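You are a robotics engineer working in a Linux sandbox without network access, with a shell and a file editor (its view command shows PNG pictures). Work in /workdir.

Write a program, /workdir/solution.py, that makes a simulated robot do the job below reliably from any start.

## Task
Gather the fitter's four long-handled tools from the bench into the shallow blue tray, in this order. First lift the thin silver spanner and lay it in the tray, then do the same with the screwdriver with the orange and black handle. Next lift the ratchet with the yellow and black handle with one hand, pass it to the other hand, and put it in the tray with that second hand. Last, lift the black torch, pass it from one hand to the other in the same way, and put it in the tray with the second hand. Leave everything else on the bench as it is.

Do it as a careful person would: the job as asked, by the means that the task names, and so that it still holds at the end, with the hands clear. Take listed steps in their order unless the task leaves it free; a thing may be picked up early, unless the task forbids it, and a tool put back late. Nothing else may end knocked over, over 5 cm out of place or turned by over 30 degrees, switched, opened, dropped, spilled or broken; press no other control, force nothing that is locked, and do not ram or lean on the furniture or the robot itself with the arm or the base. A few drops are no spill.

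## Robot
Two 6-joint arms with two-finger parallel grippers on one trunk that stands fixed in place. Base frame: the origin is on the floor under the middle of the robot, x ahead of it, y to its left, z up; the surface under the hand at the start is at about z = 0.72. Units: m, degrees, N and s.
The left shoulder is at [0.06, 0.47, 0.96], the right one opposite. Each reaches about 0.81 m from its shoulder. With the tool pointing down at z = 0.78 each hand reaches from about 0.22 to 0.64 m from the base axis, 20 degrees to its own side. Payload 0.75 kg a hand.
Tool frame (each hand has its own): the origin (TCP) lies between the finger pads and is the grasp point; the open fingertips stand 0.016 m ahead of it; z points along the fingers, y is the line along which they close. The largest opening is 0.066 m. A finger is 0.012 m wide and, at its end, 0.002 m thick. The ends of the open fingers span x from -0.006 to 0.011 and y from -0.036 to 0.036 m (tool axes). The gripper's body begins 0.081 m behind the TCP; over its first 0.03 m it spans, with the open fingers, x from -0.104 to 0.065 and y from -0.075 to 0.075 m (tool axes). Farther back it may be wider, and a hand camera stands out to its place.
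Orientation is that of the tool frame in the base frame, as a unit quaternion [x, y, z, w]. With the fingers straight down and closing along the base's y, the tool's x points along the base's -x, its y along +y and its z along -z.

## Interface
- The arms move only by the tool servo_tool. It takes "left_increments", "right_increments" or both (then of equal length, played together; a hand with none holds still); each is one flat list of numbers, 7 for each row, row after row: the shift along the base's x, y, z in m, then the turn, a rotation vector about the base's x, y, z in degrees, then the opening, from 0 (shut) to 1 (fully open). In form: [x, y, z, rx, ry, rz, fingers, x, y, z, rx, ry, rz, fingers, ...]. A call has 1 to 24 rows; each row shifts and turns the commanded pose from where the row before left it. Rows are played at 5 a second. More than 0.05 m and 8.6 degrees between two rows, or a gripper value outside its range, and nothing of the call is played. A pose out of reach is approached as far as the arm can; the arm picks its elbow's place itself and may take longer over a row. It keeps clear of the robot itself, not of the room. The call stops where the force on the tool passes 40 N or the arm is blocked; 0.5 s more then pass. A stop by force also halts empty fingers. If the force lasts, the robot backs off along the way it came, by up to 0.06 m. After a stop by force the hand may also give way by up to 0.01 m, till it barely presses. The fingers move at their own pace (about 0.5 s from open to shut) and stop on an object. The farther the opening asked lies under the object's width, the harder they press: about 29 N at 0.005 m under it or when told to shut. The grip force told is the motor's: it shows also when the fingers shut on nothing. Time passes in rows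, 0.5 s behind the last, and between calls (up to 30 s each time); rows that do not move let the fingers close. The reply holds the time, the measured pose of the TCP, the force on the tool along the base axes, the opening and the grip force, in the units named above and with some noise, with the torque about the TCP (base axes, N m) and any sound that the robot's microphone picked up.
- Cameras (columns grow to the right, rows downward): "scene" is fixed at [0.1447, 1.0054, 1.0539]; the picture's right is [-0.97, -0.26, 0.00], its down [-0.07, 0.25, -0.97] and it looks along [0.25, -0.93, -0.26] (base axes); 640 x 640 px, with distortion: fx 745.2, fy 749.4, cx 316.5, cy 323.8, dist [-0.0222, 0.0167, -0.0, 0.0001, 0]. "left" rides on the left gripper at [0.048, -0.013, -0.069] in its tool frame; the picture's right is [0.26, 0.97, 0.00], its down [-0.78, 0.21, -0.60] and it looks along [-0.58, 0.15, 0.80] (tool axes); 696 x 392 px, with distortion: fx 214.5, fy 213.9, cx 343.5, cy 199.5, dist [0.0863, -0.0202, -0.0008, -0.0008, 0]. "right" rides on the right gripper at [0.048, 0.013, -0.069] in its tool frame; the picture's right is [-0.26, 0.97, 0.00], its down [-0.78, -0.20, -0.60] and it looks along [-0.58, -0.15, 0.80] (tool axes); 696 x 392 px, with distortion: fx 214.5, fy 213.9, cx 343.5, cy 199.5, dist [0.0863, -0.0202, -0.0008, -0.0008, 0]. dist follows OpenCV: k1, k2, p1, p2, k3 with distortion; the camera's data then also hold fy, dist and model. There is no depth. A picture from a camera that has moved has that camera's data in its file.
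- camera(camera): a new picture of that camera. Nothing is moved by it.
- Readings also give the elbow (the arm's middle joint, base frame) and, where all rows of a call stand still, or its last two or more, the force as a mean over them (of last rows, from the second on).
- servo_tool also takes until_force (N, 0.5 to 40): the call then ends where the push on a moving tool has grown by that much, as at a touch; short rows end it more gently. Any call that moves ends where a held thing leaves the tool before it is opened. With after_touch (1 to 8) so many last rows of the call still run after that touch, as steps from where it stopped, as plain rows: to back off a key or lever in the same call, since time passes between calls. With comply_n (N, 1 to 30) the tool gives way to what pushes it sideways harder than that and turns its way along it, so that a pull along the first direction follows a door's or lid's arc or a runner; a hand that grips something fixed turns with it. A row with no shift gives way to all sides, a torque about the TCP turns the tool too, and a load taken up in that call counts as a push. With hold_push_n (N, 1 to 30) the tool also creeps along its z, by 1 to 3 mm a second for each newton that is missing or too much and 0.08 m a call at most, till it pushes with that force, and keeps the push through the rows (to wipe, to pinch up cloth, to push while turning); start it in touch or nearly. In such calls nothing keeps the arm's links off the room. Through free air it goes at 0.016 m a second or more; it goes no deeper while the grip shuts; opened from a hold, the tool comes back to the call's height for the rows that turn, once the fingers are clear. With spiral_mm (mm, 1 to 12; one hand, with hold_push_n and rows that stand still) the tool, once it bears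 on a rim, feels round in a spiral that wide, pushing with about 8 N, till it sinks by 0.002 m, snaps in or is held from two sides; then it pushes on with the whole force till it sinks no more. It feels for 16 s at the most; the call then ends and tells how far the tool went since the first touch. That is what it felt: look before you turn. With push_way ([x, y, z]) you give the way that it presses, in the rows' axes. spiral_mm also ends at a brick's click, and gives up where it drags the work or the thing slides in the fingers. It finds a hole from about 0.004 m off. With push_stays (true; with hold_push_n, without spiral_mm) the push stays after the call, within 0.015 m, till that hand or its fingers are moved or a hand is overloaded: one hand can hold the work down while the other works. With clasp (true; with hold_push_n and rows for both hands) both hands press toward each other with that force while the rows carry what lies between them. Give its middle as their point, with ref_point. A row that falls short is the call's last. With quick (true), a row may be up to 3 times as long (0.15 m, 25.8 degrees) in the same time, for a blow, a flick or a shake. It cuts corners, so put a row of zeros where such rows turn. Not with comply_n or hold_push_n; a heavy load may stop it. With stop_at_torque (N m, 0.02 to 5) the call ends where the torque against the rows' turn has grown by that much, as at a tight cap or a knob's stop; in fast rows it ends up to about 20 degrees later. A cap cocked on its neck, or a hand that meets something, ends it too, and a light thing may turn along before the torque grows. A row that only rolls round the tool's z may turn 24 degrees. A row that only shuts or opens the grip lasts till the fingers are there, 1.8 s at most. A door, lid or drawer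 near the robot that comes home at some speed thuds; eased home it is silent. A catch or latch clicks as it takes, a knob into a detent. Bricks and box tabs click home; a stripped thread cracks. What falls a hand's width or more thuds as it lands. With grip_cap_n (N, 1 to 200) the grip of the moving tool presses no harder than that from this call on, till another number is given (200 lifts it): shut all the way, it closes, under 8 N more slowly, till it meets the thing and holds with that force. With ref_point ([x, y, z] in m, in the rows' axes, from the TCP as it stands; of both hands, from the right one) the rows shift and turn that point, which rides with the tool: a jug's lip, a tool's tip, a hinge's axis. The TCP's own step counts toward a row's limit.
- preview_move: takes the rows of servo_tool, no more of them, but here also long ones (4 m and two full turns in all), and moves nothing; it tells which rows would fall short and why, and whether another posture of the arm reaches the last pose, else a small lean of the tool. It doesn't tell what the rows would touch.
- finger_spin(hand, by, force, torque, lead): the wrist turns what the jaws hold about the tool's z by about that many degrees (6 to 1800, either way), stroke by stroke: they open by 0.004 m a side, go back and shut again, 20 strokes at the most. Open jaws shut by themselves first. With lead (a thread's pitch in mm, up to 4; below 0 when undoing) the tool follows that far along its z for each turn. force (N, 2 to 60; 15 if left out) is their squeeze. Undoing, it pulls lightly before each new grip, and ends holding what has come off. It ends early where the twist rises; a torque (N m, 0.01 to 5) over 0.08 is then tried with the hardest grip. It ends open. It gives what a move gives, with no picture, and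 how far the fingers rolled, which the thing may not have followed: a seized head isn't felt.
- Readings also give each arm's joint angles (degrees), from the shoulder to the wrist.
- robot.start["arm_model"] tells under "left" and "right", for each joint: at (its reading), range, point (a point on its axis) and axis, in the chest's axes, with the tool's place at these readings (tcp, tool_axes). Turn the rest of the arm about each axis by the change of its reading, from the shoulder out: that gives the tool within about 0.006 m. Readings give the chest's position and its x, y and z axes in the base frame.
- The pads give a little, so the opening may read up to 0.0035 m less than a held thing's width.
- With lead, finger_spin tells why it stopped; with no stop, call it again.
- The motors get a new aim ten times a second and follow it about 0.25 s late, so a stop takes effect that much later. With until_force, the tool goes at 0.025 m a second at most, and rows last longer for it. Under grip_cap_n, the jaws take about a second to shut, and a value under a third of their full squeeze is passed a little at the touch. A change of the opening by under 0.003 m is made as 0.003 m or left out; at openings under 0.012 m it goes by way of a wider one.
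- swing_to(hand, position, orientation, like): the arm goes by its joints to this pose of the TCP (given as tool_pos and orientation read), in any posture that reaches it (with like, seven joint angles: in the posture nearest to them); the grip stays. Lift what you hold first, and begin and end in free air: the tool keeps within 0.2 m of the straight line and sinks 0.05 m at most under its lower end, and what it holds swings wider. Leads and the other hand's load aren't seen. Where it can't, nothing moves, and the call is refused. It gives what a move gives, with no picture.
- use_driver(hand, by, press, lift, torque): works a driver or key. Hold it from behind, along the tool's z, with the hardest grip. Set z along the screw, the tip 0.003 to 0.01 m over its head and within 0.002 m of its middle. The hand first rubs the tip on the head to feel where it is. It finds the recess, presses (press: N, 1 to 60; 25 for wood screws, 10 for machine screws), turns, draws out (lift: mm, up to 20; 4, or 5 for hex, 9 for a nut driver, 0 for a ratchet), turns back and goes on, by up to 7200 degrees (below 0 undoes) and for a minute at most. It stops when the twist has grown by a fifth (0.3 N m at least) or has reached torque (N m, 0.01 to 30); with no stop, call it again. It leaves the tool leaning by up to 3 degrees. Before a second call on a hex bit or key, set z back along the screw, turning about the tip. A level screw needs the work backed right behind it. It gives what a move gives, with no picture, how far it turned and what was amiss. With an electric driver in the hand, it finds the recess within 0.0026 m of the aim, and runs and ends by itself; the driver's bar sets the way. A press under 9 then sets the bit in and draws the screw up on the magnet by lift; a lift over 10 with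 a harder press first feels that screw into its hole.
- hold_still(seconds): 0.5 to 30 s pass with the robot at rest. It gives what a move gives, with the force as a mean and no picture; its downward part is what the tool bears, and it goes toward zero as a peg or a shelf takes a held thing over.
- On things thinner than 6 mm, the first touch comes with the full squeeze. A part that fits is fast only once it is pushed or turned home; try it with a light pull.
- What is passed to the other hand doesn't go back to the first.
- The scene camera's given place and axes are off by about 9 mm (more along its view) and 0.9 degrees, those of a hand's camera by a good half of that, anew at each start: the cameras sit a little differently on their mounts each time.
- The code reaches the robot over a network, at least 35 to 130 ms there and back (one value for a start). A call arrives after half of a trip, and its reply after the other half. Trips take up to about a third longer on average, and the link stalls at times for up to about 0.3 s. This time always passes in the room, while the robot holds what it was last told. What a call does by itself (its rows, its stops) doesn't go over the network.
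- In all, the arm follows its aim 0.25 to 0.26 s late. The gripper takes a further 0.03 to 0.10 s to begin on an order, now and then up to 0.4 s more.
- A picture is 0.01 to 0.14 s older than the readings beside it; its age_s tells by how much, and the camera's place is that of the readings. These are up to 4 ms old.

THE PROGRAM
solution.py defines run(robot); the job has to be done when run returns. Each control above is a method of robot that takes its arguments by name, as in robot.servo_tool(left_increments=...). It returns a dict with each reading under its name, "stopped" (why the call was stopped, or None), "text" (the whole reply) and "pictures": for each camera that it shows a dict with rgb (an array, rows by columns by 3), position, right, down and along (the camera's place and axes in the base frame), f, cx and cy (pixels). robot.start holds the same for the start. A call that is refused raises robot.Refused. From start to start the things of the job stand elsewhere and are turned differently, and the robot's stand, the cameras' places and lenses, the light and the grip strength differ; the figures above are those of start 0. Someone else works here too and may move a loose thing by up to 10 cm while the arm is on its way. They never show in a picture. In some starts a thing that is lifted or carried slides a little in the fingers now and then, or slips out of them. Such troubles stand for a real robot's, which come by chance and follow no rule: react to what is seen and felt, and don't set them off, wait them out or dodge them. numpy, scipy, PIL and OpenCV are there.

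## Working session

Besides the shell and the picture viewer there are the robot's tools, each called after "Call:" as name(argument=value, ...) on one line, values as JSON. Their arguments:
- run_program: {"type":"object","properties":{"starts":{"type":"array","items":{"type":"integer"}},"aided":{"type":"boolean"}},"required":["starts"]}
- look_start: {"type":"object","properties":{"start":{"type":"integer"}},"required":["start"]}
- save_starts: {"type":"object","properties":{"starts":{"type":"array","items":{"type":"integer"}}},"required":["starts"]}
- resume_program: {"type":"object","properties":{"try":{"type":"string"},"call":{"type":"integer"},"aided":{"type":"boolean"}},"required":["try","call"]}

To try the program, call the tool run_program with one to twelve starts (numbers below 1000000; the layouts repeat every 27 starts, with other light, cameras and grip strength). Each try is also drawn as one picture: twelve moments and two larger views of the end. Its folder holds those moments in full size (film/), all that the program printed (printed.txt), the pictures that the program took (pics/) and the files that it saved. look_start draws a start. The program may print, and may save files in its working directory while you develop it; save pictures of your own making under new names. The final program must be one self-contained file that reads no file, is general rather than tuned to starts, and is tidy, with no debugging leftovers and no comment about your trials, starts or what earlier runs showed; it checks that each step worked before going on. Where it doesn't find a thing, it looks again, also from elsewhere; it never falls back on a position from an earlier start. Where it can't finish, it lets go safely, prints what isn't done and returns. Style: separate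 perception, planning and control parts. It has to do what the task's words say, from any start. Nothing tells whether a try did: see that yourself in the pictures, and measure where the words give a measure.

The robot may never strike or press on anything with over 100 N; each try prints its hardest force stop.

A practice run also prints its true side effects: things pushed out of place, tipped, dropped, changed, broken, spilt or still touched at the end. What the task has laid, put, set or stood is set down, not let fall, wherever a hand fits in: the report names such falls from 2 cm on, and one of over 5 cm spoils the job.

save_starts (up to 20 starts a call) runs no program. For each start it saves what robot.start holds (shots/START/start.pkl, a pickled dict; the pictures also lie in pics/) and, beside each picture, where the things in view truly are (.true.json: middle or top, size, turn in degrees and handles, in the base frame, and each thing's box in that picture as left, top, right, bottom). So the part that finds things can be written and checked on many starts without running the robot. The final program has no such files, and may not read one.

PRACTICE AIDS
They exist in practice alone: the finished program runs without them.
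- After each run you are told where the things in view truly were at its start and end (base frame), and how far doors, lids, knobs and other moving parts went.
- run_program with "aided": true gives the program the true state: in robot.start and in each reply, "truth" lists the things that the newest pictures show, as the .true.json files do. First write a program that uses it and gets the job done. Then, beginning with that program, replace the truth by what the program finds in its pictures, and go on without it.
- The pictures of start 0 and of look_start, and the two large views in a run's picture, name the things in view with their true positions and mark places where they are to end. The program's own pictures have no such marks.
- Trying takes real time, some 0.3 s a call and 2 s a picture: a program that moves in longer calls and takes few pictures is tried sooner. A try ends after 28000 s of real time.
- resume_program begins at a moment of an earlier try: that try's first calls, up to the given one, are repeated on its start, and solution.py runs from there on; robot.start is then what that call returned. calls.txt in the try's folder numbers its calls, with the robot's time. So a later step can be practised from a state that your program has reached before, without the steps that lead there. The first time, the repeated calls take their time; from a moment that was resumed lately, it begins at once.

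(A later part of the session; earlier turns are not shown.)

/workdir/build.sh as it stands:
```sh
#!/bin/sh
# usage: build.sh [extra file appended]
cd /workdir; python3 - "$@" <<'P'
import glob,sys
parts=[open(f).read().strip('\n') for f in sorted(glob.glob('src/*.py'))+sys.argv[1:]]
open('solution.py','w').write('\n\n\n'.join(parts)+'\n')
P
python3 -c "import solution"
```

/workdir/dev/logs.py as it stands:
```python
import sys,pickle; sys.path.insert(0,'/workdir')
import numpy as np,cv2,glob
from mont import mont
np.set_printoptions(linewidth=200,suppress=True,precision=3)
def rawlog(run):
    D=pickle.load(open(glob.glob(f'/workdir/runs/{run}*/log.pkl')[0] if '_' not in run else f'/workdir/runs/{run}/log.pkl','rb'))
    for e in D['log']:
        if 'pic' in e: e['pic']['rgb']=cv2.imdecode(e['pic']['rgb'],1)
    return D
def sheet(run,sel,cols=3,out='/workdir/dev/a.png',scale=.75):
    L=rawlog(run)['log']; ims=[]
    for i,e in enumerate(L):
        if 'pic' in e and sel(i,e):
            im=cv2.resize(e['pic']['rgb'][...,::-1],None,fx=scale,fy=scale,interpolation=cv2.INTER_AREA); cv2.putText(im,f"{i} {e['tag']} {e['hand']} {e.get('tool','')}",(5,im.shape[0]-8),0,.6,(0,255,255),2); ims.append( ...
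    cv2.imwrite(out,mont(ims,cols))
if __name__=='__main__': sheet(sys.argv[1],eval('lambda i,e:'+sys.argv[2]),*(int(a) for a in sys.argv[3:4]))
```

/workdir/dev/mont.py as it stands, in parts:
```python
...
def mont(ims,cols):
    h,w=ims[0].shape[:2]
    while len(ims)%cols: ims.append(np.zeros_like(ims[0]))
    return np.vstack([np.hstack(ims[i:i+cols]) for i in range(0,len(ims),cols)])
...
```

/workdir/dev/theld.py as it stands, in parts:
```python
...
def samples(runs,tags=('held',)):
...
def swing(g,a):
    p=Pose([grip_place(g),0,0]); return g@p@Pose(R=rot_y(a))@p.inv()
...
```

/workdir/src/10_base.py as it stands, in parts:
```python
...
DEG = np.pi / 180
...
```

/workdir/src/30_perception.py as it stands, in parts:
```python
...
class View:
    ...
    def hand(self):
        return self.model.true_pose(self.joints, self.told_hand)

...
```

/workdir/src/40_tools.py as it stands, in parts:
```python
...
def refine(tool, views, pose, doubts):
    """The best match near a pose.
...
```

```bash
cd /workdir && cat src/70_job.py
```

```text
# ======================================================================================
# The job
# ======================================================================================

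ATTEMPTS = 8
AGREEING_VIEWS = 5
HOVER = 0.045
PASS_OPENING = 0.056
WIDTH_TOLERANCE = 0.0065
PASS_TOLERANCE = 0.004      # a tool that is still held can't centre itself between the fingers
SEARCH_ORDER = (SCREWDRIVER, RATCHET, TORCH, SPANNER)
RECHECKED = (SCREWDRIVER, RATCHET)      # the later tools could push these over the rim


class GiveUp(Exception):
    """The job can't be finished."""


class Job:
    """The steps of the job, and what is known of the bench."""

    def __init__(self, robot):
        self.arms = Arms(robot)
        self.bench = WORK_ZONE
        self.tray = None
        self.tray_seen = True   # whether the last look for the tray has shown it
        self.posts = NO_BALLS
        self.snags = []
        self.places = {}        # where each lying tool was last seen
        self.false_leads = {tool: [] for tool in TOOLS}
        self.laid = {}          # the tools set down in the tray, and whether they were seen there
        self.second_hand = {}   # the hand that each tool has been passed to
        self.regripped = set()  # the tools that were put down again for having swung
        self.load = None
        self.laying_hand = None

    # ---- Moving about ---------------------------------------------------------------------

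    def other_tools(self, tool):
        balls = [other.balls(place) for other, place in self.places.items() if other is not tool]
        return np.concatenate([NO_BALLS, *balls])

    def surroundings(self, tool=None, *more):
        """All that is known to be in the way, apart from this tool."""
        rim = tray_rim(self.tray) if self.tray else NO_BALLS
        return Surroundings(self.posts, padded(np.r_[rim, self.other_tools(tool)], 0.002), *more,
                            snags=self.snags)

    def load_of(self, hand):
        return self.load if self.load and self.load.hand == hand else None

    def load_pose(self):
        return self.arms.pose(self.load.hand) @ self.load.in_hand

    def in_the_air(self, hand):
        """The other hand and what it holds, with room to spare."""
        balls = self.arms.bulk(OTHER[hand])
        if self.load_of(OTHER[hand]):
            balls = np.r_[balls, self.load.tool.balls(self.load_pose())]
        return padded(balls, 0.015)

    def travel(self, hand, goal):
        load = self.load_of(hand)
        self.arms.follow({hand: plan_route(
            hand, self.arms.pose(hand), goal, self.surroundings(None, self.in_the_air(hand)),
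            self.arms.asked[hand], load)})
        if load and not self.arms.grips_something(hand):
            raise Setback("it slipped out")
        if not self.arms.is_at(hand, goal, 0.035):
            self.snags.append(goal)
            raise Setback("the arm fell short")

    def close_in(self, hand, goal, allowance):
        if self.arms.close_in(hand, goal) > allowance:
            self.snags.append(goal)
            raise Setback("something was in the way")

    def park(self, hand):
        self.arms.asked[hand] = FULL_OPENING
        if not self.arms.is_at(hand, parking(hand), 0.03):
            self.travel(hand, parking(hand))

    def rise(self, hand):
        self.arms.follow({hand: [raised(hand, self.arms.pose(hand), self.load_of(hand))]}, 0.025)

    def withdraw(self, hand, distance):
        """Draws opened fingers straight back from what was between them."""
        self.arms.follow({hand: [backed_off(self.arms.pose(hand), distance)]}, 0.015)

    # ---- Looking round --------------------------------------------------------------------

    def survey(self, places):
        """Views of the bench from high up, with both hands."""
        views = []
        for x, y, yaw in places:
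            goals = {hand: free_pose(x, y, SURVEY_HEIGHT, hand, yaw * DEG) for hand in HANDS}
            self.arms.follow({hand: plan_route(hand, self.arms.pose(hand), goals[hand],
                                               self.surroundings(), FULL_OPENING)
                              for hand in HANDS})
            views += [self.arms.look(hand) for hand in HANDS]
        return views

    def tray_views(self, hand, postures):
        self.park(OTHER[hand])
        self.arms.asked[hand] = 0.0
        views = []
        for stance in plan_tray_views(self.arms.models[hand], self.tray,
                                      Surroundings(padded(self.posts, 0.025)), postures):
            self.travel(hand, stance.pose)
            views.append(self.arms.look(hand))
        self.park(hand)
        return views

    def get_bearings(self):
        """Calibrates the arms and finds the tray, the tools and what stands in the way."""
        views = [self.arms.view_of(hand, self.arms.reading) for hand in HANDS]
        views += self.survey(SURVEY_PLACES)
        for hand in HANDS:
            locate_fingertips([view for view in views if view.model.hand == hand])
        self.tray = search_tray(views)
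        if not self.tray:
            views += self.survey(SECOND_SURVEY_PLACES)
            self.tray = search_tray(views)
        if not self.tray:
            raise GiveUp("the tray wasn't found")
        self.tray, _ = calibrate(self.arms.models, views, self.tray)
        self.posts = find_posts(views, find_bench(views), NO_BALLS)
        unsure = HANDS
        for postures in (TRAY_POSTURES, SPARE_TRAY_POSTURES):
            for hand in unsure:
                views += self.tray_views(hand, postures)
            self.tray, agreeing = calibrate(self.arms.models, views, self.tray)
            unsure = [hand for hand in HANDS if agreeing[hand] < AGREEING_VIEWS]
            if not unsure:
                break
        self.bench = find_bench(views)
        self.locate_tools(views, CONVINCING)
        self.posts = find_posts(views, self.bench, self.other_tools(None))

    def blanked(self, view, tool=None, margin=0.004):
        """The view without the tray's shadow and the known tools, apart from this one."""
        balls = [padded(other.balls(place), margin) for other, place in self.places.items()
                 if other is not tool and not (other.flat and other in self.laid)]
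        return view.without(np.concatenate([tray_shadow(self.tray), *balls]))

    def locate_tools(self, views, share):
        self.places = {tool: place for tool, place in self.places.items() if tool in self.laid}
        for tool in SEARCH_ORDER:
            if tool not in self.places:
                sighting = search_tool(tool, [self.blanked(view, margin=0.01) for view in views],
                                       self.bench, false_leads=self.false_leads[tool])
                if sighting.reaches(share, tool):
                    self.places[tool] = sighting.pose

    def hunt(self, tool):
        """Looks the whole bench over when the place of a tool or of the tray isn't known."""
        views = []
        for places, share in ((SURVEY_PLACES, CONVINCING), (SECOND_SURVEY_PLACES, PRESENT)):
            views += self.survey(places)
            self.bench = find_bench(views)
            self.track_tray(views)
            self.locate_tools(views, share)
            if tool in self.places and self.tray_seen:
                return
        raise GiveUp(f"the {tool.name if self.tray_seen else 'tray'} wasn't found")

    def track_tray(self, views):
        """Brings the tray's pose up to date, if the views settle it; its contents go along."""
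        tray = fit_tray(views, self.tray)
        if not tray and (rough := search_tray(views)):
            turn = np.pi * (rough.R[:, 0] @ self.tray.R[:, 0] < 0)
            tray = fit_tray(views, rough @ Pose(R=rot_z(turn)))
        if tray:
            for tool in self.laid.keys() & self.places.keys():
                self.places[tool] = tray @ self.tray.inv() @ self.places[tool]
            self.tray = tray
        self.tray_seen = tray is not None or shows_tray(views, self.tray)
        return tray is not None

    def confirm_tray(self):
        if not self.tray_seen:
            raise Setback("the tray isn't where it was")

    def watch_tray(self, hand):
        """A free hand looks where the tray is now, keeping clear of the other one."""
        other_hand = self.in_the_air(hand)
        nearest = max(SIDE[hand] * self.arms.pose(OTHER[hand]).p[1] + 0.15, -0.1)
        around = self.surroundings(None, padded(other_hand, 0.03))
        blocking = padded(other_hand, -0.01)
        self.arms.asked[hand] = 0.0
        views = []
        for stance in by_cost(plan_tray_views(self.arms.models[hand], self.tray, around,
                                              LOOKOUT_POSTURES, blocking, nearest)):
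            self.travel(hand, stance.pose)
            views.append(self.arms.look(hand).without(blocking))
            if self.track_tray(views):
                break
        self.confirm_tray()

    def spot(self, tool, view):
        """A lying tool's sighting in a close view, near where it was last seen, or None."""
        view, expected = self.blanked(view, tool), self.places[tool]
        level = search_tool(tool, [view], zone_around(expected.p, 0.18, self.bench), expected)
        sighting = level
        for _ in range(2):
            place = resting(tool, sighting.pose, self.tray, self.other_tools(tool))
            sighting = refine(tool, [view], place, (0.004, 0.002, 1.5 * DEG))
        if level.reaches(CONVINCING, tool) or sighting.reaches(CONVINCING, tool):
            return sighting
        return None

    def track_contents(self, view):
        """Brings the places of the round tools in the tray up to date; they may have rolled."""
        for tool in self.laid:
            if tool in self.places and not tool.flat and (sighting := self.spot(tool, view)):
                self.places[tool] = sighting.pose

    def inspect(self, hand, tool, yaw, enough):
        """Looks at a lying tool from close by, until a view shows enough of it.

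        The hand begins at this yaw, and turns to look again where it doesn't find the tool.
        """
        self.arms.asked[hand] = FULL_OPENING
        found = False
        for _ in range(3):
            expected = self.places[tool]
            self.travel(hand, plan_close_view(hand, expected, yaw, self.surroundings()))
            view = self.arms.look(hand)
            at_tray = tray_distance(self.tray.local(expected.p)) < 0.04
            if at_tray:
                self.track_tray([view])
            sighting = self.spot(tool, view)
            if not sighting:
                yaw += np.copysign(55 * DEG, np.sin(untwisted_yaw(hand, expected.p) - yaw))
                continue
            found, self.places[tool], yaw = True, sighting.pose, lined_up(yaw, sighting.pose)
            if at_tray and tool not in self.laid:
                self.track_contents(view)
            if np.linalg.norm(sighting.pose.p - expected.p) < 0.02 and sighting.seen > enough:
                break
        if not found:
            self.false_leads[tool].append(self.places.pop(tool))
            raise Setback("it isn't where it was expected")

    # ---- Lifting --------------------------------------------------------------------------

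    def plan_laying(self, hand, tool, grips):
        later = []
        for other in TOOLS:
            if other in self.places and other not in self.laid and other is not tool:
                first, last = plan_hands(other, self.places[other], self.tray, None)[0]
                x = other.balance if first == last else other.pass_grips[1]
                later.append((other, last, x))
        laid = {other: place for other, place in self.places.items() if other in self.laid}
        return plan_laying(hand, tool, grips, later, self.tray, laid, self.surroundings(tool))

    def plan_grasp(self, tool, hand, laying_hand):
        x = tool.balance if hand == laying_hand else tool.pass_grips[0]
        grasps = plan_grasps(hand, tool, self.places[tool], x, self.surroundings(tool))
        now = self.arms.pose(hand)
        grasps = [charged(grasp, 0.2 * now.gap(grasp.pose)[1]) for grasp in grasps]
        if hand != laying_hand:
            return cheapest(charged(grasp, 10 * (not leaves_room(hand, tool, grasp.grip)))
                            for grasp in grasps)
        grip = self.plan_laying(hand, tool, [(grasp.grip, grasp.cost) for grasp in grasps]).grip
        return next(grasp for grasp in grasps if grasp.grip is grip)

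    def confirm(self, hand, tool):
        if not still_there(tool, self.blanked(self.arms.look(hand), tool), self.places[tool]):
            raise Setback("it has been moved")

    def doubt(self, tool):
        """Notes that a tool couldn't be had at its place; the second time, the place is dropped."""
        place = self.places[tool]
        if is_near_any(place.p, self.false_leads[tool]):
            del self.places[tool]
        self.false_leads[tool].append(place)

    def shut_on(self, hand, tool, x, extra=0.0):
        """Shuts the fingers and checks that what stops them is as wide as the tool."""
        wider = self.arms.set_opening(hand, 0.0) - 2 * tool.half_width(x)
        if not -WIDTH_TOLERANCE < wider < WIDTH_TOLERANCE + extra:
            raise Setback("the fingers didn't get hold of it")

    def take(self, hand, tool):
        grasp = self.plan_grasp(tool, hand, self.laying_hand)
        self.arms.asked[hand] = grasp.opening
        self.travel(hand, backed_off(grasp.pose, 0.055))
        self.arms.settle(hand, backed_off(grasp.pose, 0.055), 0.004)
        self.confirm(hand, tool)
        self.close_in(hand, grasp.pose.shifted(UP * 0.003 * tool.flat), 0.006)
        if tool.flat:
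            self.arms.touch_down(hand, grasp.pose)
        self.confirm(hand, tool)
        in_hand = self.arms.pose(hand).inv() @ self.places[tool]
        self.shut_on(hand, tool, grip_place(in_hand))
        self.load = Load(hand, tool, centred(in_hand))
        del self.places[tool]

    def lift(self, tool):
        pairs = plan_hands(tool, self.places[tool], self.tray, self.second_hand.get(tool))[:2]
        grasps = {pair: self.plan_grasp(tool, *pair) for pair in pairs}
        hand, self.laying_hand = min(
            pairs, key=lambda pair: posture_cost(pair[0], grasps[pair].pose) > HOPELESS)
        self.park(OTHER[hand])
        self.inspect(hand, tool, grasps[hand, self.laying_hand].pose.yaw, enough=0.8)
        try:
            self.take(hand, tool)
        except Setback:
            self.doubt(tool)
            raise
        self.rise(hand)

    # ---- Passing --------------------------------------------------------------------------

    def offer(self, grip):
        """Holds the tool out so that the other hand can take it with this grip."""
        giver, around = self.load.hand, self.surroundings()
        pose, cost = plan_pass(self.load, grip, self.tray, around, self.arms.pose(giver))
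        if cost > HOPELESS:
            raise Setback("it hangs too awkwardly to be passed")
        giving = facing(giver, pose, self.load.in_hand)
        if not self.arms.is_at(giver, giving, 0.02):
            self.travel(giver, giving)
            self.arms.settle(giver, giving, 0.006)

    def examine_offer(self):
        """The taking hand looks how the tool really sits in the giving one."""
        giver, tool = self.load.hand, self.load.tool
        taker, pose = OTHER[giver], unrolled(self.load_pose())
        around = self.surroundings(None, self.in_the_air(taker))
        for overview in plan_overviews(taker, pose, around)[:9:4]:
            self.travel(taker, overview)
            view = self.blanked(self.arms.look(taker)).without(padded(self.arms.bulk(giver), 0.004))
            if sighting := fit_offered(tool, view, pose, grip_place(self.load.in_hand)):
                seen = sighting.pose @ pose.inv() @ self.load_pose()
                self.load.in_hand = self.arms.pose(giver).inv() @ seen
                return
        raise Setback("it can't be made out in the hand")

    def hand_over(self):
        giver, tool = self.load.hand, self.load.tool
        taker = OTHER[giver]
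        self.park(taker)
        wished = self.plan_laying(taker, tool, grips_at(tool.pass_grips[1])).grip
        self.offer(wished)
        self.examine_offer()
        self.offer(wished)
        pose = unrolled(self.load_pose())
        grip = plan_taking(taker, tool, pose, wished, self.arms.bulk(giver))
        if not grip:
            raise Setback("there is no room on it for the second hand")
        taking = facing(taker, pose, grip)
        self.arms.asked[taker] = PASS_OPENING
        self.travel(taker, backed_off(taking, PASS_APPROACH))
        self.arms.settle(taker, backed_off(taking, 0.045), 0.003)
        if not self.arms.grips_something(giver):
            raise Setback("it slipped out")
        self.close_in(taker, taking, 0.006)
        in_hand = self.arms.pose(taker).inv() @ taking @ grip
        self.shut_on(taker, tool, grip_place(in_hand), PASS_TOLERANCE)
        self.load = Load(taker, tool, centred(in_hand))
        self.second_hand[tool] = taker
        self.arms.set_opening(giver, PASS_OPENING)
        self.withdraw(giver, PASS_APPROACH)
        self.park(giver)

    # ---- Setting down ---------------------------------------------------------------------

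    def carry_over(self, stance):
        self.travel(self.load.hand, raised(self.load.hand, stance.pose, self.load))

    def confirm_grip(self):
        """A tool that hangs down from the fingers would push the tray away with its low end."""
        load = self.load
        if load.tool.flat or load.tool in self.regripped:
            return
        view = self.arms.look(load.hand)
        if swing := find_swing(load.tool, view, self.load_pose(), grip_place(load.in_hand)):
            load.in_hand = swung(load.in_hand, swing)
            self.regripped.add(load.tool)
            raise Setback("it has swung in the fingers")

    def hover(self, stance):
        hand, above = self.load.hand, stance.pose.shifted(UP * HOVER)
        self.arms.follow({hand: [above]}, 0.025)
        self.arms.settle(hand, above, 0.003)

    def lower(self, stance):
        """Lowers the held tool to its place and lets go of it."""
        hand, tool = self.load.hand, self.load.tool
        self.close_in(hand, stance.pose.shifted(-UP * 0.001), TRAY_RIM)
        if not self.arms.grips_something(hand):
            raise Setback("it slipped out")
        self.load, self.places[tool] = None, stance.place
        self.arms.set_opening(hand, self.arms.opening(hand) + RELEASE_PLAY)
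        self.withdraw(hand, 0.05)

    def lay_in_tray(self):
        hand, tool = self.load.hand, self.load.tool
        for _ in range(4):
            tray, stance = self.tray, self.plan_laying(hand, tool, [(self.load.in_hand, 0.0)])
            self.carry_over(stance)
            self.confirm_grip()
            self.hover(stance)
            self.watch_tray(OTHER[hand])
            shift, turn = tray.gap(self.tray)
            if shift < 0.012 and turn < 4 * DEG:
                break
        else:
            raise Setback("the tray doesn't stay put")
        moved = self.tray @ tray.inv()
        stance = replace(stance, pose=moved @ stance.pose, place=moved @ stance.place)
        self.arms.settle(hand, stance.pose.shifted(UP * HOVER), 0.003)
        self.lower(stance)
        self.laid[tool] = False
        self.rise(hand)

    def check_laid(self, tool):
        """Makes sure that a tool that has been set down lies in the tray."""
        self.laid[tool] = False
        hand = min(HANDS, key=lambda hand: reach(hand, self.tray.p))
        self.park(OTHER[hand])
        place = self.places[tool]
        self.inspect(hand, tool, lined_up(untwisted_yaw(hand, place.p), place), enough=0.55)
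        self.confirm_tray()
        if not lies_in(self.tray, tool, self.places[tool]):
            del self.laid[tool]
            raise Setback("it doesn't lie wholly in the tray")
        self.laid[tool] = True

    def put_back(self):
        """Lays the held tool on a free part of the bench."""
        hand = self.load.hand
        self.park(OTHER[hand])
        self.rise(hand)
        stance = plan_rest(self.load, self.arms.pose(hand).p, self.tray, self.surroundings())
        self.carry_over(stance)
        self.hover(stance)
        self.lower(stance)

    # ---- The whole ------------------------------------------------------------------------

    def recover(self):
        """Ends with both hands empty and clear of the bench."""
        if self.load and not self.arms.grips_something(self.load.hand):
            pose = self.load_pose()
            self.places[self.load.tool] = self.load.tool.lying(*pose.p[:2], pose.yaw)
            self.load = None
        for hand in HANDS:
            if not self.load_of(hand):
                if self.arms.asked[hand] == 0:
                    self.arms.set_opening(hand, self.arms.opening(hand) + 0.014)
                if self.arms.pose(hand).p[2] < PASS_HEIGHT + 0.02:
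                    self.withdraw(hand, 0.06)
                self.rise(hand)
        if self.load:
            self.put_back()

    def fetch(self, tool):
        """Sees to it that a tool lies in the tray, starting over after each setback."""
        for attempt in range(ATTEMPTS):
            try:
                if attempt:
                    self.recover()
                if tool not in self.places or not self.tray_seen:
                    self.hunt(tool)
                if tool not in self.laid:
                    self.lift(tool)
                    if self.load.hand != self.laying_hand:
                        self.hand_over()
                    self.lay_in_tray()
                self.check_laid(tool)
                return
            except Setback as setback:
                print(f"The {tool.name}: {setback}.")
        raise GiveUp(f"the {tool.name} couldn't be put in the tray")

    def clear_away(self):
        for _ in range(3):
            try:
                self.recover()
                for hand in HANDS:
                    self.park(hand)
                return
            except Setback as setback:
                print(f"Clearing the hands: {setback}.")

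    def run(self):
        try:
            self.get_bearings()
            for tool in TOOLS + RECHECKED:
                self.fetch(tool)
        except Exception as reason:     # whatever ends the job, the hands must still let go
            print(f"Stopped: {reason}.")
        self.clear_away()
        missing = ", ".join(tool.name for tool in TOOLS
                            if not (self.tray_seen and self.laid.get(tool)))
        print(f"Not seen in the tray: {missing}." if missing else "All four lie in the tray.")


def run(robot):
    Job(robot).run()
```

```bash
cd /workdir && cat src/40_tools.py && cat dev/theld.py && cat dev/theld2.py && cat dev/swing.py && ls runs | tail -30
```

```text
# ---- The tools ------------------------------------------------------------------------------

NO_EVIDENCE = 0.2
FAINT, PRESENT, CONVINCING = 0.48, 0.6, 0.72    # as shares of a tool's full agreement
END_WEIGHT = 5


@dataclass
class Sighting:
    """A tool's pose, how well what is in view agrees with it, and how much of it is in view."""
    pose: Pose
    agreement: float
    seen: float

    @property
    def score(self):
        return (self.agreement - NO_EVIDENCE) * self.seen

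    def reaches(self, share, tool):
        """Whether the agreement reaches this share, or more where little is in view."""
        return self.agreement > share * tool.full_agreement + 2.5 * max(0.4 - self.seen, 0)


def unlike(view, first, second):
    """How much the picture's colour differs between pairs of pixels (0 to 1)."""
    steps = [sample(channel, first) - sample(channel, second) for channel in view.log_colour()]
    return np.tanh(3 * np.abs(steps).max(0))


def lopsided(view, first, second):
    """How much the ground differs on a thing's two sides, as at the edge of a larger thing."""
    in_view = sample(view.look("warm"), first) + sample(view.look("warm"), second) >= 0
    return np.where(in_view, unlike(view, first, second), 0.4)


def contrast(view, kind, inside, outside):
    """How much more like the tool's surface the picture is at inner than at outer pixels."""
    if kind == "steel":
        plain = 1 - sample(view.look("warm"), inside) - sample(view.look("blue"), inside) / 2
        return unlike(view, inside, outside) * plain
    inner, outer = sample(view.look(kind), inside), sample(view.look(kind), outside)
    if kind == "dark":
        blue = sample(view.look("blue"), outside) - sample(view.look("blue"), inside)
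        inner = inner + 0.4 * blue * ramp(inner, 0.1, 0.3)
    return np.tanh(2.5 * (inner - outer))


def silhouette(tool, x, eye, centres, axes):
    """For many poses: the tool's two sides at each x as seen from the eye, and their normals.

    Also gives the surface's nearest and farthest line.
    """
    along, to_eye = axes[:, None, :, 0], (eye - centres)[:, None]
    across = axes[:, None, :, 1] if tool.flat else unit(np.cross(to_eye, along))
    front = np.cross(along, across)
    front = front * np.sign((to_eye * front).sum(-1, keepdims=True))
    spine = centres[:, None] + x[:, None] * along
    width = tool.half_width(x)[:, None]
    taper = (tool.half_width(x + 0.0005) - tool.half_width(x - 0.0005))[:, None] / 0.001
    facing = (width + taper * ((eye - spine) * along).sum(-1, keepdims=True)) / (
        to_eye * front).sum(-1, keepdims=True) * (not tool.flat)
    facing = np.clip(facing, -0.95, 0.95)
    radial = facing * front + np.multiply.outer([1, -1], np.sqrt(1 - facing**2) * across)
    depth = front * tool.half_height(x)[:, None]
    return (spine + width * radial, unit(radial - taper * along),
            np.array([spine + depth, spine - depth * (not tool.flat)]))


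def evidence(tool, view, centres, axes, span):
    """For many poses: the mean evidence in view, and the share of the tool that is in view.

    The tool's outline is tested with pairs of pixels, span to either side of it.
    """
    x = tool.spine(0.005)[:, 0] * (1 - 0.001 / tool.half_length)
    sides, normals, faces = silhouette(tool, x, view.camera.p, centres, axes)
    sides, beside, faces = view.pixels(np.array([sides, sides + 0.001 * normals, faces]))
    outward = unit(beside - sides)
    half = np.linalg.norm(sides[0] - sides[1], axis=-1, keepdims=True) / 2
    inside, outside = sides - outward * np.minimum(span, half), sides + outward * span
    aside = sides + 9 * (beside - sides)
    values = []
    for start, end, kind in tool.bands:
        own = (x >= start) & (x < end)
        edges = contrast(view, kind, inside[:, :, own], outside[:, :, own])
        surface = sample(view.look(kind), faces[0][:, own])
        if kind == "steel":
            edges *= 1 - 0.6 * lopsided(view, *aside[:, :, own])
        plain = kind in ("steel", "dark")
        values += [*edges, *([np.minimum(surface - 0.3, 0.35)] if plain else [surface] * 3)]
    for last, kind in ((np.s_[:4], tool.bands[0][2]), (np.s_[:-5:-1], tool.bands[-1][2])):
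        rim = np.concatenate(faces[:, :, last], 1)
        onward = unit(rim[:, :1] - rim[:, 3:4])
        tip = np.take_along_axis(rim, (rim * onward).sum(-1, keepdims=True).argmax(1)[:, None], 1)
        values += [contrast(view, kind, tip - span * onward, tip + span * onward)] * END_WEIGHT
    values = np.concatenate(values, 1)
    seen = np.isfinite(values).mean(1)
    return np.nan_to_num(values).mean(1) / np.maximum(seen, 1e-6), seen


def refine(tool, views, pose, doubts):
    """The best match near a pose.

    doubts: how far it may be off along its axis, across it, and in yaw.
    """
    freedoms = np.array([[*pose.R[:, 0], 0, 0, 0], [*unit(np.cross(UP, pose.R[:, 0])), 0, 0, 0],
                         [0, 0, 0, *UP]]) * np.c_[list(doubts)]
    random = np.random.default_rng(0)

    def poses(amounts):
        steps = amounts @ freedoms
        return pose.p + steps[:, :3], Rotation.from_rotvec(steps[:, 3:]).as_matrix() @ pose.R

    def judge(amounts, span):
        results = np.array([evidence(tool, view, *poses(amounts), span) for view in views])
        seen = results[:, 1].sum(0)
        return (results[:, 0] * results[:, 1]).sum(0) / np.maximum(seen, 1e-6), seen / len(views)

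    nearness = 0.1 / min(np.linalg.norm(view.camera.p - pose.p) for view in views)
    mean, spread = np.zeros(len(freedoms)), np.eye(len(freedoms))
    for span in (14, 10, 7, 5, 4, 3, 2.5):
        amounts = random.multivariate_normal(mean, spread, 50 * len(freedoms))
        agreement, seen = judge(amounts, max(span * nearness, 2.0))
        scores = agreement * ramp(seen, 0, 0.4) + 0.05 * seen - 0.003 * (amounts**2).sum(1)
        best = amounts[np.argsort(scores)[-5 * len(freedoms):]]
        mean, spread = best.mean(0), 1.3 * np.cov(best.T) + 0.1 * spread
    agreement, seen = judge(mean[None], max(4 * nearness, 2.5))
    return Sighting(Pose(*(part[0] for part in poses(mean[None]))), agreement[0], seen[0])


def resting(tool, pose, tray, balls):
    """How a tool at this place comes to rest on the bench, in the tray or across other things."""
    level = tool.lying(*pose.p[:2], pose.yaw)
    x = tool.spine()[:, 0]
    points = level.apply(tool.spine())
    balls = np.r_[balls, tray_rim(tray)]
    room = ((balls[:, 3] + tool.half_height(x)[:, None]).clip(0.012) - 0.005)**2 - (
        (points[:, None, :2] - balls[:, :2])**2).sum(-1)
    lift = np.where(room > 0, balls[:, 2] + np.sqrt(room.clip(0)) - points[:, 2:], 0).max(1)
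    lift = np.maximum(lift, TRAY_FLOOR * (tray_distance(tray.local(points)) < 0))
    slopes = np.linspace(-0.4, 0.4, 81)
    heights = (lift - np.outer(slopes, x)).max(1)
    best = np.argmin(heights + slopes * tool.balance)
    return Pose(level.p + UP * heights[best], level.R @ rot_y(-slopes[best]))


def margins(tool):
    """Groups of points round the tool, a finger's width away: its two sides and its two ends."""
    spine = tool.spine(0.02)
    aside = np.outer(tool.half_width(spine[:, 0]) + 0.016, [0, 1, 0])
    end = lattice(tool.half_length + np.array([0.017, 0.026]), [-0.005, 0.005], [0]).reshape(-1, 3)
    return [spine + aside, spine - aside, end, -end]


def candidates(tool, views, zone, count):
    """The most promising lying poses within a zone of the bench."""
    cell = 0.004
    grid = level_grid(zone, cell, BENCH + tool.height)
    maps = {kind: np.nan_to_num(mosaic(views, kind, grid), nan=0.25) + np.float32(0.05)
            for kind in {"busy", *(band[2] for band in tool.bands)}}
    parts = [(maps[kind], np.c_[np.arange(start + 0.006, end - 0.003, 0.009)] * [1, 0])
             for start, end, kind in tool.bands]
    parts += [(1 - 0.6 * maps["busy"], points) for points in margins(tool)]
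    score, yaw = sweep(parts, cell, np.arange(0, 360, 5) * DEG)
    peaks = np.argwhere(score == ndimage.maximum_filter(score, 11))
    peaks = peaks[np.argsort(-score[tuple(peaks.T)])[:count]]
    return [tool.lying(*grid[i, j, :2], yaw[i, j]) for i, j in peaks]


def clearest(tool, views, pose, count):
    """The views that show most of a tool at this pose."""
    def worth(view):
        seen = np.isfinite(sample(view.look("warm"), view.pixels(pose.apply(tool.spine()))))
        return seen.mean()**2 / np.linalg.norm(view.camera.p - pose.p)

    return sorted(views, key=worth)[-count:]


def is_near_any(point, places):
    return any(np.linalg.norm(point - place.p) < 0.05 for place in places)


def search_tool(tool, views, zone, expected=None, false_leads=()):
    """The best sighting of a lying tool whose middle is within a zone of the bench.

    Places near the expected one are preferred, and so are any others to the false leads.
    """
    def surprise(point):
        if expected:
            return min(np.linalg.norm(point - expected.p), 0.15)
        return (max(min(reach(hand, point) for hand in HANDS) - 0.66, 0)
                + 0.12 * is_near_any(point, false_leads))

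    def examined(guess):
        near = clearest(tool, views, guess, 2)
        sighting = refine(tool, near, guess, (0.006, 0.006, 4 * DEG))
        if not in_zone(sighting.pose.p, zone):
            return -np.inf, replace(sighting, agreement=0.0)
        busy = mosaic(near, "busy", sighting.pose.apply(np.concatenate(margins(tool))))
        clutter = np.nan_to_num(busy, nan=0.3).mean()
        return sighting.score - clutter / 2 - surprise(sighting.pose.p), sighting

    guesses = candidates(tool, views, zone, 4 if expected else 10)
    results = [examined(guess) for guess in guesses + [expected] if guess]
    results += [examined(tool.lying(*sighting.pose.p[:2], sighting.pose.yaw + np.pi))
                for _, sighting in results]
    return max(results, key=lambda result: result[0])[1]


def still_there(tool, view, pose):
    """Whether a close view shows the tool where it was, as far as the fingers let it be seen."""
    sighting = refine(tool, [view], pose, (0.001, 0.0015, 0.7 * DEG))
    return sighting.agreement > FAINT * tool.full_agreement or sighting.seen < 0.1


def pivoted(pose, x, turn):
    """A tool's pose after a turn, given in its own frame, about its point x."""
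    return pose @ Pose([x, 0, 0], turn) @ Pose([-x, 0, 0])


def fit_offered(tool, view, pose, x):
    """The sighting, from above, of a tool held level at x; it may have slid or swung there."""
    best = max((refine(tool, [view], pivoted(pose, x, rot_z(swing)), (0.008, 0.008, 5 * DEG))
                for swing in np.arange(-60, 61, 15) * DEG), key=lambda sighting: sighting.score)
    return best if best.reaches(PRESENT, tool) else None


def find_swing(tool, view, pose, x):
    """How far a tool held at x has swung, as its own hand sees it; 0 unless that is plain."""
    swings = np.arange(-75, 76, 15) * DEG
    agreements = np.array([
        refine(tool, [view], pivoted(pose, x, rot_y(swing)), (0.006, 0.001, 1.5 * DEG)).agreement
        for swing in swings])
    lead = agreements.max() - agreements[np.abs(swings) < 20 * DEG].max()
    return swings[agreements.argmax()] if lead > 0.16 else 0.0


def lies_in(tray, tool, pose):
    return tray_distance(tray.local(tool.ends(pose))).max() < 0.005
from logs import *
from solution import *
import os,time
NAME={'spanner':'spanner','screwdriver':'cross screwdriver','ratchet':'ratchet','torch':'torch'}
BY={t.name:t for t in TOOLS}
def samples(runs,tags=('held',)):
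    for run in runs:
        D=rawlog(run); M={h:ArmModel(h,D['start']) for h in HANDS}
        for h in HANDS: M[h].offsets=D['models'][h][0]; M[h].mount=Pose(*D['models'][h][1:])
        for i,e in enumerate(D['log']):
            if e['tag']=='call': continue
            h=e['hand']; r=e['reading']; v=View(e['pic'],M[h],joints_of(h,r),r[h+'_opening'])
            if e['tag'] not in tags:
                if e['tag'] in('inspect','survey'): v.white
                continue
            yield run,i,BY[e['tool']],v,Pose(*e['load'][1:]),next((t for t in e['truth'] if t['name']==NAME[e['tool']]),None)
def swing(g,a):
    p=Pose([grip_place(g),0,0]); return g@p@Pose(R=rot_y(a))@p.inv()
if __name__=='__main__':
    ims=[]
    for run,i,t,v,g,tr in samples(sys.argv[1:]):
        S=np.arange(-75,76,15)
        R=[refine(t,[v],v.hand@swing(g,a*DEG),(.006,.001,1.5*DEG)) for a in S]
        print(run[-2:],i,t.name[:3],'f',int(g.R[0,0]>0),'p%4.0f'%(np.arcsin(g.R[2,0])/DEG),' '.join('%3.0f/%2.0f'%(r.agreement*100,r.seen*10) for r in R),S[np.argmax([r.score for r in R])])
        im=v.rgb[...,::-1].copy(); s=R[5]
        x=t.spine(.005); 
        for sd in(-1,1):
            for p in v.pixels(s.pose.apply(x+np.outer(t.half_width(x[:,0]),[0,sd,0]))): cv2.circle(im,tuple(int(a) for a in p),1,(0,255,0),-1)
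        im=im[:,170:520].copy(); cv2.putText(im,f'{run[-2:]} {i}',(5,380),0,.8,(0,255,255),2); ims.append(cv2.resize(im,None,fx=.7,fy=.7,interpolation=cv2.INTER_AREA))
    cv2.imwrite('a.png',mont(ims,7))
from theld import *
out=[]
for run,i,t,v,g,tr in samples(sys.argv[1:]):
    B=v.hand@g; ts=np.nan
    if tr:
        d=B.R.T@(np.array(tr['centre'])-tr['handles'][0]); ts=np.arctan2(-d[2],d[0])/DEG
    S=np.arange(-90,91,15)
    R=[refine(t,[v],v.hand@swing(g,a*DEG),(.006,.001,1.5*DEG)) for a in S]
    A=np.array([r.agreement for r in R]); se=np.array([r.seen for r in R])
    out.append((run,i,t.name,ts,A,se))
    print(run[-2:],'%3d'%i,t.name[:3],int(g.R[0,0]>0),'p%4.0f'%(np.arcsin(g.R[2,0])/DEG),'true%4.0f'%ts,'est%4d'%S[np.argmax(A)],' '.join('%2.0f'%a for a in A*100))
pickle.dump(out,open('/tmp/held.pkl','wb'))
import os
def _ticket():
    for k in range(100):
        try: os.close(os.open(f'/tmp/ticket{k}',os.O_CREAT|os.O_EXCL)); return k
        except FileExistsError: pass
object.__setattr__(RATCHET,'pass_grips',(0.028,0.06))
SW={'done':set()}
def _angle():
    if 'a' not in SW: SW['a']=(46,56,66)[_ticket()%3]; print('swing',SW['a'])
    return SW['a']*DEG
_grips_at=grips_at
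def grips_at(x):
    for t,xs,sg in((SCREWDRIVER,(SCREWDRIVER.balance,),-1),):
        if x in xs and t.name not in SW['done']:
            return [(grip_at(x,f,sg*_angle()/2),0.0) for f in (False,True)]
    return _grips_at(x)
_lay=Job.lay_in_tray
def _l(s):
    t=s.load.tool
    if t is SCREWDRIVER and t.name not in SW['done']:
        SW['done'].add(t.name)
        if abs(s.load.in_hand.R[2,0])>.25:
            g=Pose([grip_place(s.load.in_hand),0,0]); s.rise(s.load.hand)
            s.load.in_hand=s.load.in_hand@g@Pose(R=rot_y(_angle()*(1 if t is RATCHET else -1)))@g.inv(); print('swung',t.name)
    _lay(s)
Job.lay_in_tray=_l
024_start117
024_start118
024_start119
025_start200
025_start201
025_start202
025_start203
025_start204
025_start205
026_start205
027_start205
028_start205
029_start205
030_start205
031_start12
031_start13
031_start16
031_start5
031_start6
031_start9
032_start36
032_start40
032_start41
032_start43
033_start12
033_start13
033_start16
033_start5
033_start6
033_start9
```

```bash
cd /workdir && ./build.sh && cd dev && cat > theld3.py <<'E'
from theld import *
ims=[]
for run,i,t,v,g,tr in samples(sys.argv[1:],tags=('confirm_grip',)):
    B=v.hand@g; ts=np.nan
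    if tr:
        d=B.R.T@(np.array(tr['centre'])-tr['handles'][0]); ts=np.arctan2(-d[2],d[0])/DEG
    S=np.arange(-75,76,15)
    R=[refine(t,[v],v.hand@swing(g,a*DEG),(.006,.001,1.5*DEG)) for a in S]
    A=np.array([r.agreement for r in R])
    print(run[-7:],'%3d'%i,t.name[:3],int(g.R[0,0]>0),'p%4.0f'%(np.arcsin(g.R[2,0])/DEG),'true%4.0f'%ts,'est%4d'%S[np.argmax(A)],' '.join('%3.0f/%d'%(r.agreement*100,r.seen*10) for r in R))
    if t.name=='screwdriver':
        im=v.rgb[...,::-1].copy()[:,170:520].copy(); cv2.putText(im,f'{run[-2:]} {i}',(5,380),0,.8,(0,255,255),2); ims.append(cv2.resize(im,None,fx=.8,fy=.8,interpolation=cv2.INTER_AREA))
cv2.imwrite('a.png',mont(ims,5))
E
time python3 theld3.py ../runs/033_*
```

```text
start12  80 scr 1 p -28 true  53 est  60  37/4  27/4   8/4  10/3  13/4  23/4  27/4  39/4  61/4  73/4  51/5
start12 151 rat 0 p   0 true   3 est  15  17/7  39/5  47/3  48/2  50/2  53/1  58/1  40/1  19/1   0/0  26/0
start12 194 tor 0 p  -0 true   7 est   0  42/4  41/4  42/4  36/3  26/4  42/5  33/5  36/4  32/4  16/3  31/5
start13  97 scr 0 p -23 true  44 est -15  17/5  33/5  36/5  32/5  36/6  33/7  29/9  31/9  24/8  29/9  25/9
start13 137 rat 1 p   0 true   3 est  60   9/4  51/0  57/0  27/1  36/1  45/1  46/1  52/1  45/1  59/1  46/2
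start13 174 tor 1 p  -0 true   8 est -15  35/3  48/1  51/1  47/2  54/2  53/2  41/2  44/3  49/4  29/5  29/6
start16  93 scr 0 p -33 true  64 est -45  22/3  34/4  37/3  30/3  29/5  28/6  24/7  18/8  17/8  20/8  33/9
start16 133 rat 0 p   0 true   6 est   0  11/6  23/4  33/2  42/1  52/1  72/1  64/1  32/1  30/1  49/0   0/0
start16 171 tor 1 p -12 true   7 est   0  19/4  20/4  16/3  40/4  40/4  56/4  44/3  17/3  28/4  32/4  33/6
_start5  85 scr 1 p -23 true  44 est  45  33/4  31/5   9/4  13/4  18/4  27/4  32/4  59/4  73/4  60/5  37/5
_start5 145 rat 0 p   0 true   3 est   0  11/6  25/4  41/2  42/1  60/1  60/1  58/1  44/1  21/1  19/0   0/0
_start5 212 tor 0 p   0 true   9 est -15  22/4  32/4  34/4  36/3  38/4  38/4  31/6  34/5  25/5  10/4  28/6
_start6  86 scr 0 p -33 true  63 est  60  27/3  31/3  31/4  32/3  27/5  30/5  39/5  38/5  44/4  47/3  36/6
_start6  92 scr 0 p -33 true  17 est  15  10/3  16/3  18/4  22/5  34/5  62/5  72/4  59/4  41/4  23/3   9/4
_start6 139 scr 1 p  -0 true  -3 est   0  30/4  16/2  17/3  34/3  40/3  63/4  52/4  44/5  36/5  29/7  17/8
_start6 177 rat 0 p   0 true   2 est   0  11/7  25/5  40/2  37/2  42/1  51/1  46/1  42/1  21/1   0/0  22/0
_start6 218 tor 0 p   0 true   8 est   0  35/4  36/4  40/3  43/2  47/3  71/3  49/3  20/2  30/2   6/2  19/5
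_start9  97 scr 0 p -28 true  53 est -60  30/3  41/4  31/3  30/5  32/5  32/6  28/7  31/9  21/8  26/9  15/9
_start9 140 rat 1 p -12 true  10 est -45  16/6  12/1  64/0  50/0  49/0  51/1  50/1  54/1  52/1  51/1  56/2
_start9 201 tor 1 p  12 true   7 est -15  17/1  25/4  36/4  32/4  46/4  46/5  40/5  37/4  45/6  41/7  25/5
real	0m16.008s
user	0m15.974s
sys	0m0.260s
```

View /workdir/dev/a.png

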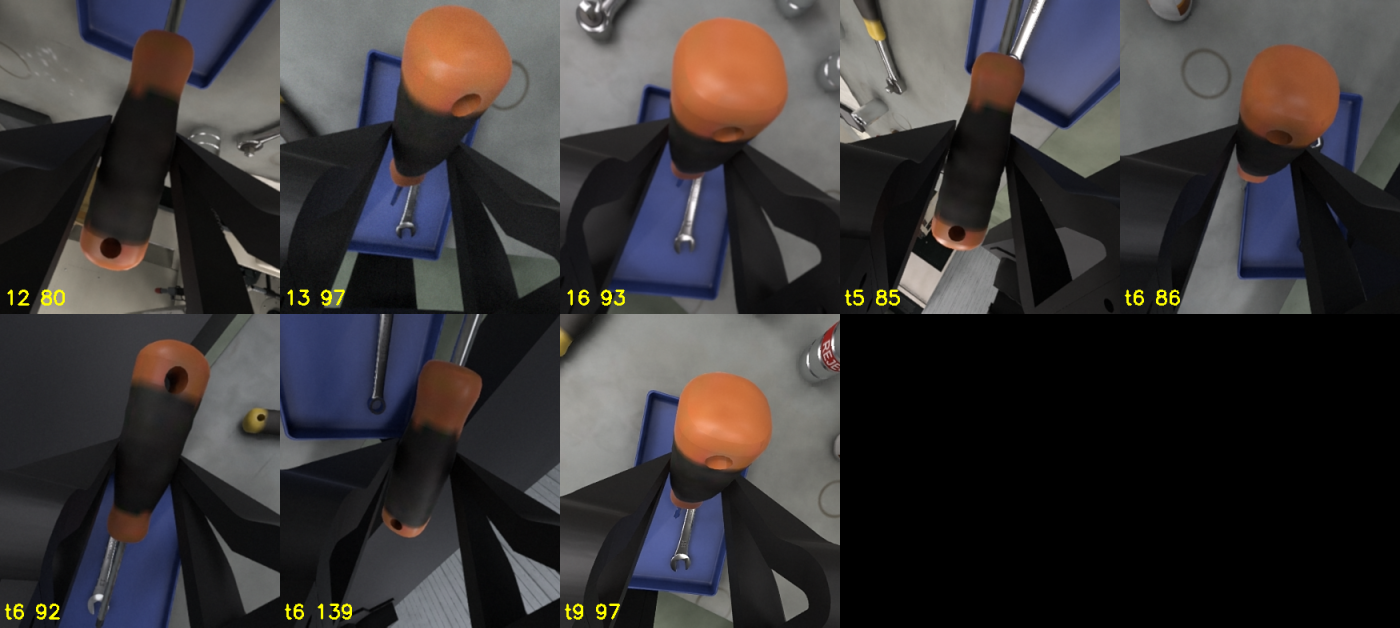

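```bash
cd /workdir/dev && grep -n "full_agreement\|^SPANNER\|^SCREWDRIVER\|^RATCHET\|^TORCH" -A3 ../src/20_shapes.py | head -80; cat > theld4.py <<'E'
from theld import *
out=[]
for run,i,t,v,g,tr in samples(sys.argv[1:],tags=('held','confirm_grip')):
    if t.flat: continue
    B=v.hand@g; ts=np.nan
    if tr:
        d=B.R.T@(np.array(tr['centre'])-tr['handles'][0]); ts=np.arctan2(-d[2],d[0])/DEG
    S=np.arange(-15,16,15)
    A=np.array([refine(t,[v],v.hand@swing(g,a*DEG),(.006,.001,1.5*DEG)).agreement for a in S])
    out.append((t.name,run[-7:],i,int(g.R[0,0]>0),ts,A.max()/t.full_agreement))
for n in ('screwdriver','ratchet','torch'):
    print(n,' '.join('%d:%.0f/%.2f'%o[3:] for o in sorted(out,key=lambda o:o[-1]) if o[0]==n))
E
time python3 theld4.py ../runs/031_* ../runs/032_* ../runs/033_*
```

```text
41:    full_agreement: float   # how well a clear picture of it matches the outline and the bands
42-    height: float       # of its axis above what it lies on, at x = 0
43-    slope: float        # of its axis when it lies
44-    balance: float      # x at which one hand alone holds it best
--
83:SPANNER = Tool(
84-    "spanner",
85-    outline=((-0.087, 0.003), (-0.083, 0.009), (-0.076, 0.011), (-0.069, 0.009),
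86-             (-0.062, 0.0066), (0.0, 0.006), (0.045, 0.0066), (0.06, 0.008), (0.066, 0.012),
--
89:    full_agreement=0.5, height=0.004, slope=0.0, balance=0.003, grip_range=(-0.04, 0.04),
90-    pass_grips=(), flat=True)
91:SCREWDRIVER = Tool(
92-    "screwdriver",
93-    outline=((-0.102, 0.005), (-0.1, 0.01), (-0.096, 0.0145), (-0.088, 0.017), (-0.078, 0.017),
94-             (-0.05, 0.016), (-0.033, 0.0135), (-0.023, 0.0118), (-0.007, 0.0132),
--
98:    full_agreement=0.62, height=0.012, slope=-0.04, balance=-0.045, grip_range=(-0.085, -0.006),
99-    pass_grips=(-0.064, -0.028))
100:RATCHET = Tool(
101-    "ratchet",
102-    outline=((-0.0995, 0.004), (-0.097, 0.009), (-0.093, 0.0128), (-0.084, 0.015),
103-             (-0.05, 0.014), (-0.035, 0.0127), (-0.021, 0.0108), (0.0, 0.0113), (0.005, 0.009),
--
108:    full_agreement=0.61, height=0.012, slope=0.0, balance=0.043, grip_range=(0.015, 0.062),
109-    pass_grips=(0.02, 0.05), must_pass=True)
110:TORCH = Tool(
111-    "torch",
112-    outline=((-0.0835, 0.013), (-0.08, 0.0142), (0.02, 0.0142), (0.043, 0.022),
113-             (0.0835, 0.022)),
--
115:    full_agreement=0.55, height=0.0193, slope=0.06, balance=-0.005, grip_range=(-0.045, 0.02),
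116-    pass_grips=(0.012, -0.021), must_pass=True)
117-TOOLS = (SPANNER, SCREWDRIVER, RATCHET, TORCH)
118-
screwdriver 1:53/0.43 0:64/0.47 1:44/0.51 0:53/0.52 1:-2/0.57 0:44/0.59 0:63/0.63 1:-2/0.64 1:-3/0.74 1:-2/0.79 0:-4/0.83 0:-3/0.85 0:2/0.88 1:-3/0.88 1:-3/0.88 0:1/0.89 0:-3/0.90 0:-4/0.91 1:-2/0.94 0:-3/0.98 1:-3/0.99 1:-3/0.99 0:-2/0.99 0:-3/0.99 1:-3/1.01 1:-3/1.04 1:-4/1.04 1:-2/1.06 0:-3/1.06 0:-3/1.07 1:-3/1.08 1:-2/1.08 0:-3/1.09 0:-3/1.11 1:-4/1.15 0:17/1.17 1:-2/1.17 1:-2/1.18 0:-4/1.20
ratchet 1:-38/0.43 1:-65/0.51 1:-58/0.70 1:-53/0.73 1:-52/0.74 1:3/0.75 1:-5/0.78 1:-53/0.79 1:10/0.83 0:2/0.84 1:-57/0.87 1:-53/0.87 0:-9/0.91 0:-5/0.93 1:-33/0.94 0:3/0.96 1:-5/0.96 0:-4/0.97 0:3/0.99 0:-5/1.04 0:-6/1.05 0:-5/1.08 1:-15/1.09 1:-5/1.09 0:-5/1.10 0:-5/1.10 1:-33/1.11 0:-7/1.13 0:-5/1.13 1:-5/1.14 0:-5/1.14 0:6/1.18 0:-5/1.20 0:-5/1.21 0:-5/1.23 0:-5/1.26 1:-11/1.26 0:-5/1.28
torch 1:14/0.36 1:26/0.65 0:-8/0.68 0:9/0.69 1:26/0.70 0:7/0.76 1:23/0.76 0:-8/0.78 0:-7/0.78 0:-6/0.78 1:23/0.79 1:7/0.83 0:-7/0.84 1:-8/0.88 0:9/0.93 1:17/0.96 1:-7/0.96 0:-6/0.97 1:8/0.98 1:-9/1.00 0:-7/1.01 1:7/1.01 1:-8/1.02 0:-9/1.04 0:8/1.09 1:-9/1.11 1:-8/1.12 1:-8/1.20 1:-9/1.20 1:-7/1.21 1:-6/1.26 1:-9/1.27 0:-7/1.28 0:8/1.29 1:-9/1.31 0:-6/1.33 1:-9/1.35
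real	0m38.121s
user	0m37.846s
sys	0m0.558s
```

```bash
cd /workdir && grep -n "def plan_hands" -A32 src/50_planning.py; grep -n "def raised" -A18 src/50_planning.py; grep -n "def swung" -A8 src/50_planning.py; grep -n "def plan_rest" -A30 src/50_planning.py
```

```text
309:def plan_hands(tool, place, tray, second_hand):
310-    """Pairs of the hand that lifts a tool and the one that lays it down, the handiest first.
311-
312-    second_hand is the hand that the tool has been passed to already, if any.
313-    """
314-    def effort(pair):
315-        farthest = max(reach(pair[0], place.p), reach(pair[1], tray.p))
316-        return max(farthest, 0.61) + 0.01 * (pair[0] != pair[1]) + (
317-            second_hand is not None and pair != (second_hand, second_hand))
318-
319-    pairs = [(hand, OTHER[hand]) for hand in HANDS if tool.pass_grips]
320-    pairs += [(hand, hand) for hand in HANDS if not tool.must_pass or hand == second_hand]
321-    return sorted(pairs, key=effort)
322-
323-
324-def backed_off(pose, distance):
325-    return pose.shifted(-pose.R[:, 2] * distance)
326-
327-
328-def raised(hand, pose, load):
329-    """The pose taken up to carrying height, and drawn in if the arm can't reach it there.
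330-
331-    A load clears the tray at that height even if it swings down in the fingers.
332-    """
333-    overhang = load.tool.half_length + abs(grip_place(load.in_hand)) if load else 0.0
334-    height = BENCH + TRAY_RIM + max(0.95 * overhang, 0.1)
335-    lifted = Pose([*pose.p[:2], max(height, pose.p[2])], pose.R)
336-    wrist = arm_line(hand, lifted)
337-    room = np.sqrt(0.594**2 - wrist[2]**2)
338-    return lifted.shifted(-unit(wrist * [1, 1, 0]) * max(np.hypot(*wrist[:2]) - room, 0))
339-
340-
341-# ---- The pass -------------------------------------------------------------------------------
328:def raised(hand, pose, load):
329-    """The pose taken up to carrying height, and drawn in if the arm can't reach it there.
330-
331-    A load clears the tray at that height even if it swings down in the fingers.
332-    """
333-    overhang = load.tool.half_length + abs(grip_place(load.in_hand)) if load else 0.0
334-    height = BENCH + TRAY_RIM + max(0.95 * overhang, 0.1)
335-    lifted = Pose([*pose.p[:2], max(height, pose.p[2])], pose.R)
336-    wrist = arm_line(hand, lifted)
337-    room = np.sqrt(0.594**2 - wrist[2]**2)
338-    return lifted.shifted(-unit(wrist * [1, 1, 0]) * max(np.hypot(*wrist[:2]) - room, 0))
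339-
340-
341-# ---- The pass -------------------------------------------------------------------------------
342-
343-PASS_HEIGHT = BENCH + 0.16
344-PASS_ROLL = 85 * DEG
345-PASS_APPROACH = 0.075
346-FINGER_GAP = 0.007
251:def swung(in_hand, swing):
252-    """The grip after a swing, as far as a hand at the bench can pitch to make up for it."""
253-    pitch = np.clip(-np.arcsin(in_hand.R[2, 0]) - swing, -30 * DEG, 30 * DEG)
254-    return grip_at(grip_place(in_hand), in_hand.R[0, 0] > 0, pitch)
255-
256-
257-def holding(pose, in_hand, roll):
258-    return pose @ Pose(R=rot_x(roll)) @ in_hand.inv()
259-
293:def plan_rest(load, near, tray, surroundings):
294-    """A free place on the bench to put a held tool down, near a point."""
295-    stances = []
296-    for x, y, yaw in itertools.product((0.33, 0.38, 0.43), near[1] + np.arange(-0.3, 0.31, 0.06),
297-                                       np.arange(0, 360, 45) * DEG):
298-        place = load.tool.lying(x, y, yaw)
299-        body = load.tool.balls(place)
300-        gap = min(tray_distance(tray.local(body[:, :3])).min() - 0.02,
301-                  (np.linalg.norm(body[:, None, :3] - surroundings.balls[:, :3], axis=-1)
302-                   - body[:, 3:] - surroundings.balls[:, 3]).min())
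303-        stances.append(charged(
304-            best_stance(load.hand, load.tool, place, load.in_hand, 0.02, surroundings, False),
305-            excess(0.04, gap, 0.008) + 10 * np.linalg.norm(place.p[:2] - near[:2])))
306-    return cheapest(stances)
307-
308-
309-def plan_hands(tool, place, tray, second_hand):
310-    """Pairs of the hand that lifts a tool and the one that lays it down, the handiest first.
311-
312-    second_hand is the hand that the tool has been passed to already, if any.
313-    """
314-    def effort(pair):
315-        farthest = max(reach(pair[0], place.p), reach(pair[1], tray.p))
316-        return max(farthest, 0.61) + 0.01 * (pair[0] != pair[1]) + (
317-            second_hand is not None and pair != (second_hand, second_hand))
318-
319-    pairs = [(hand, OTHER[hand]) for hand in HANDS if tool.pass_grips]
320-    pairs += [(hand, hand) for hand in HANDS if not tool.must_pass or hand == second_hand]
321-    return sorted(pairs, key=effort)
322-
323-
```

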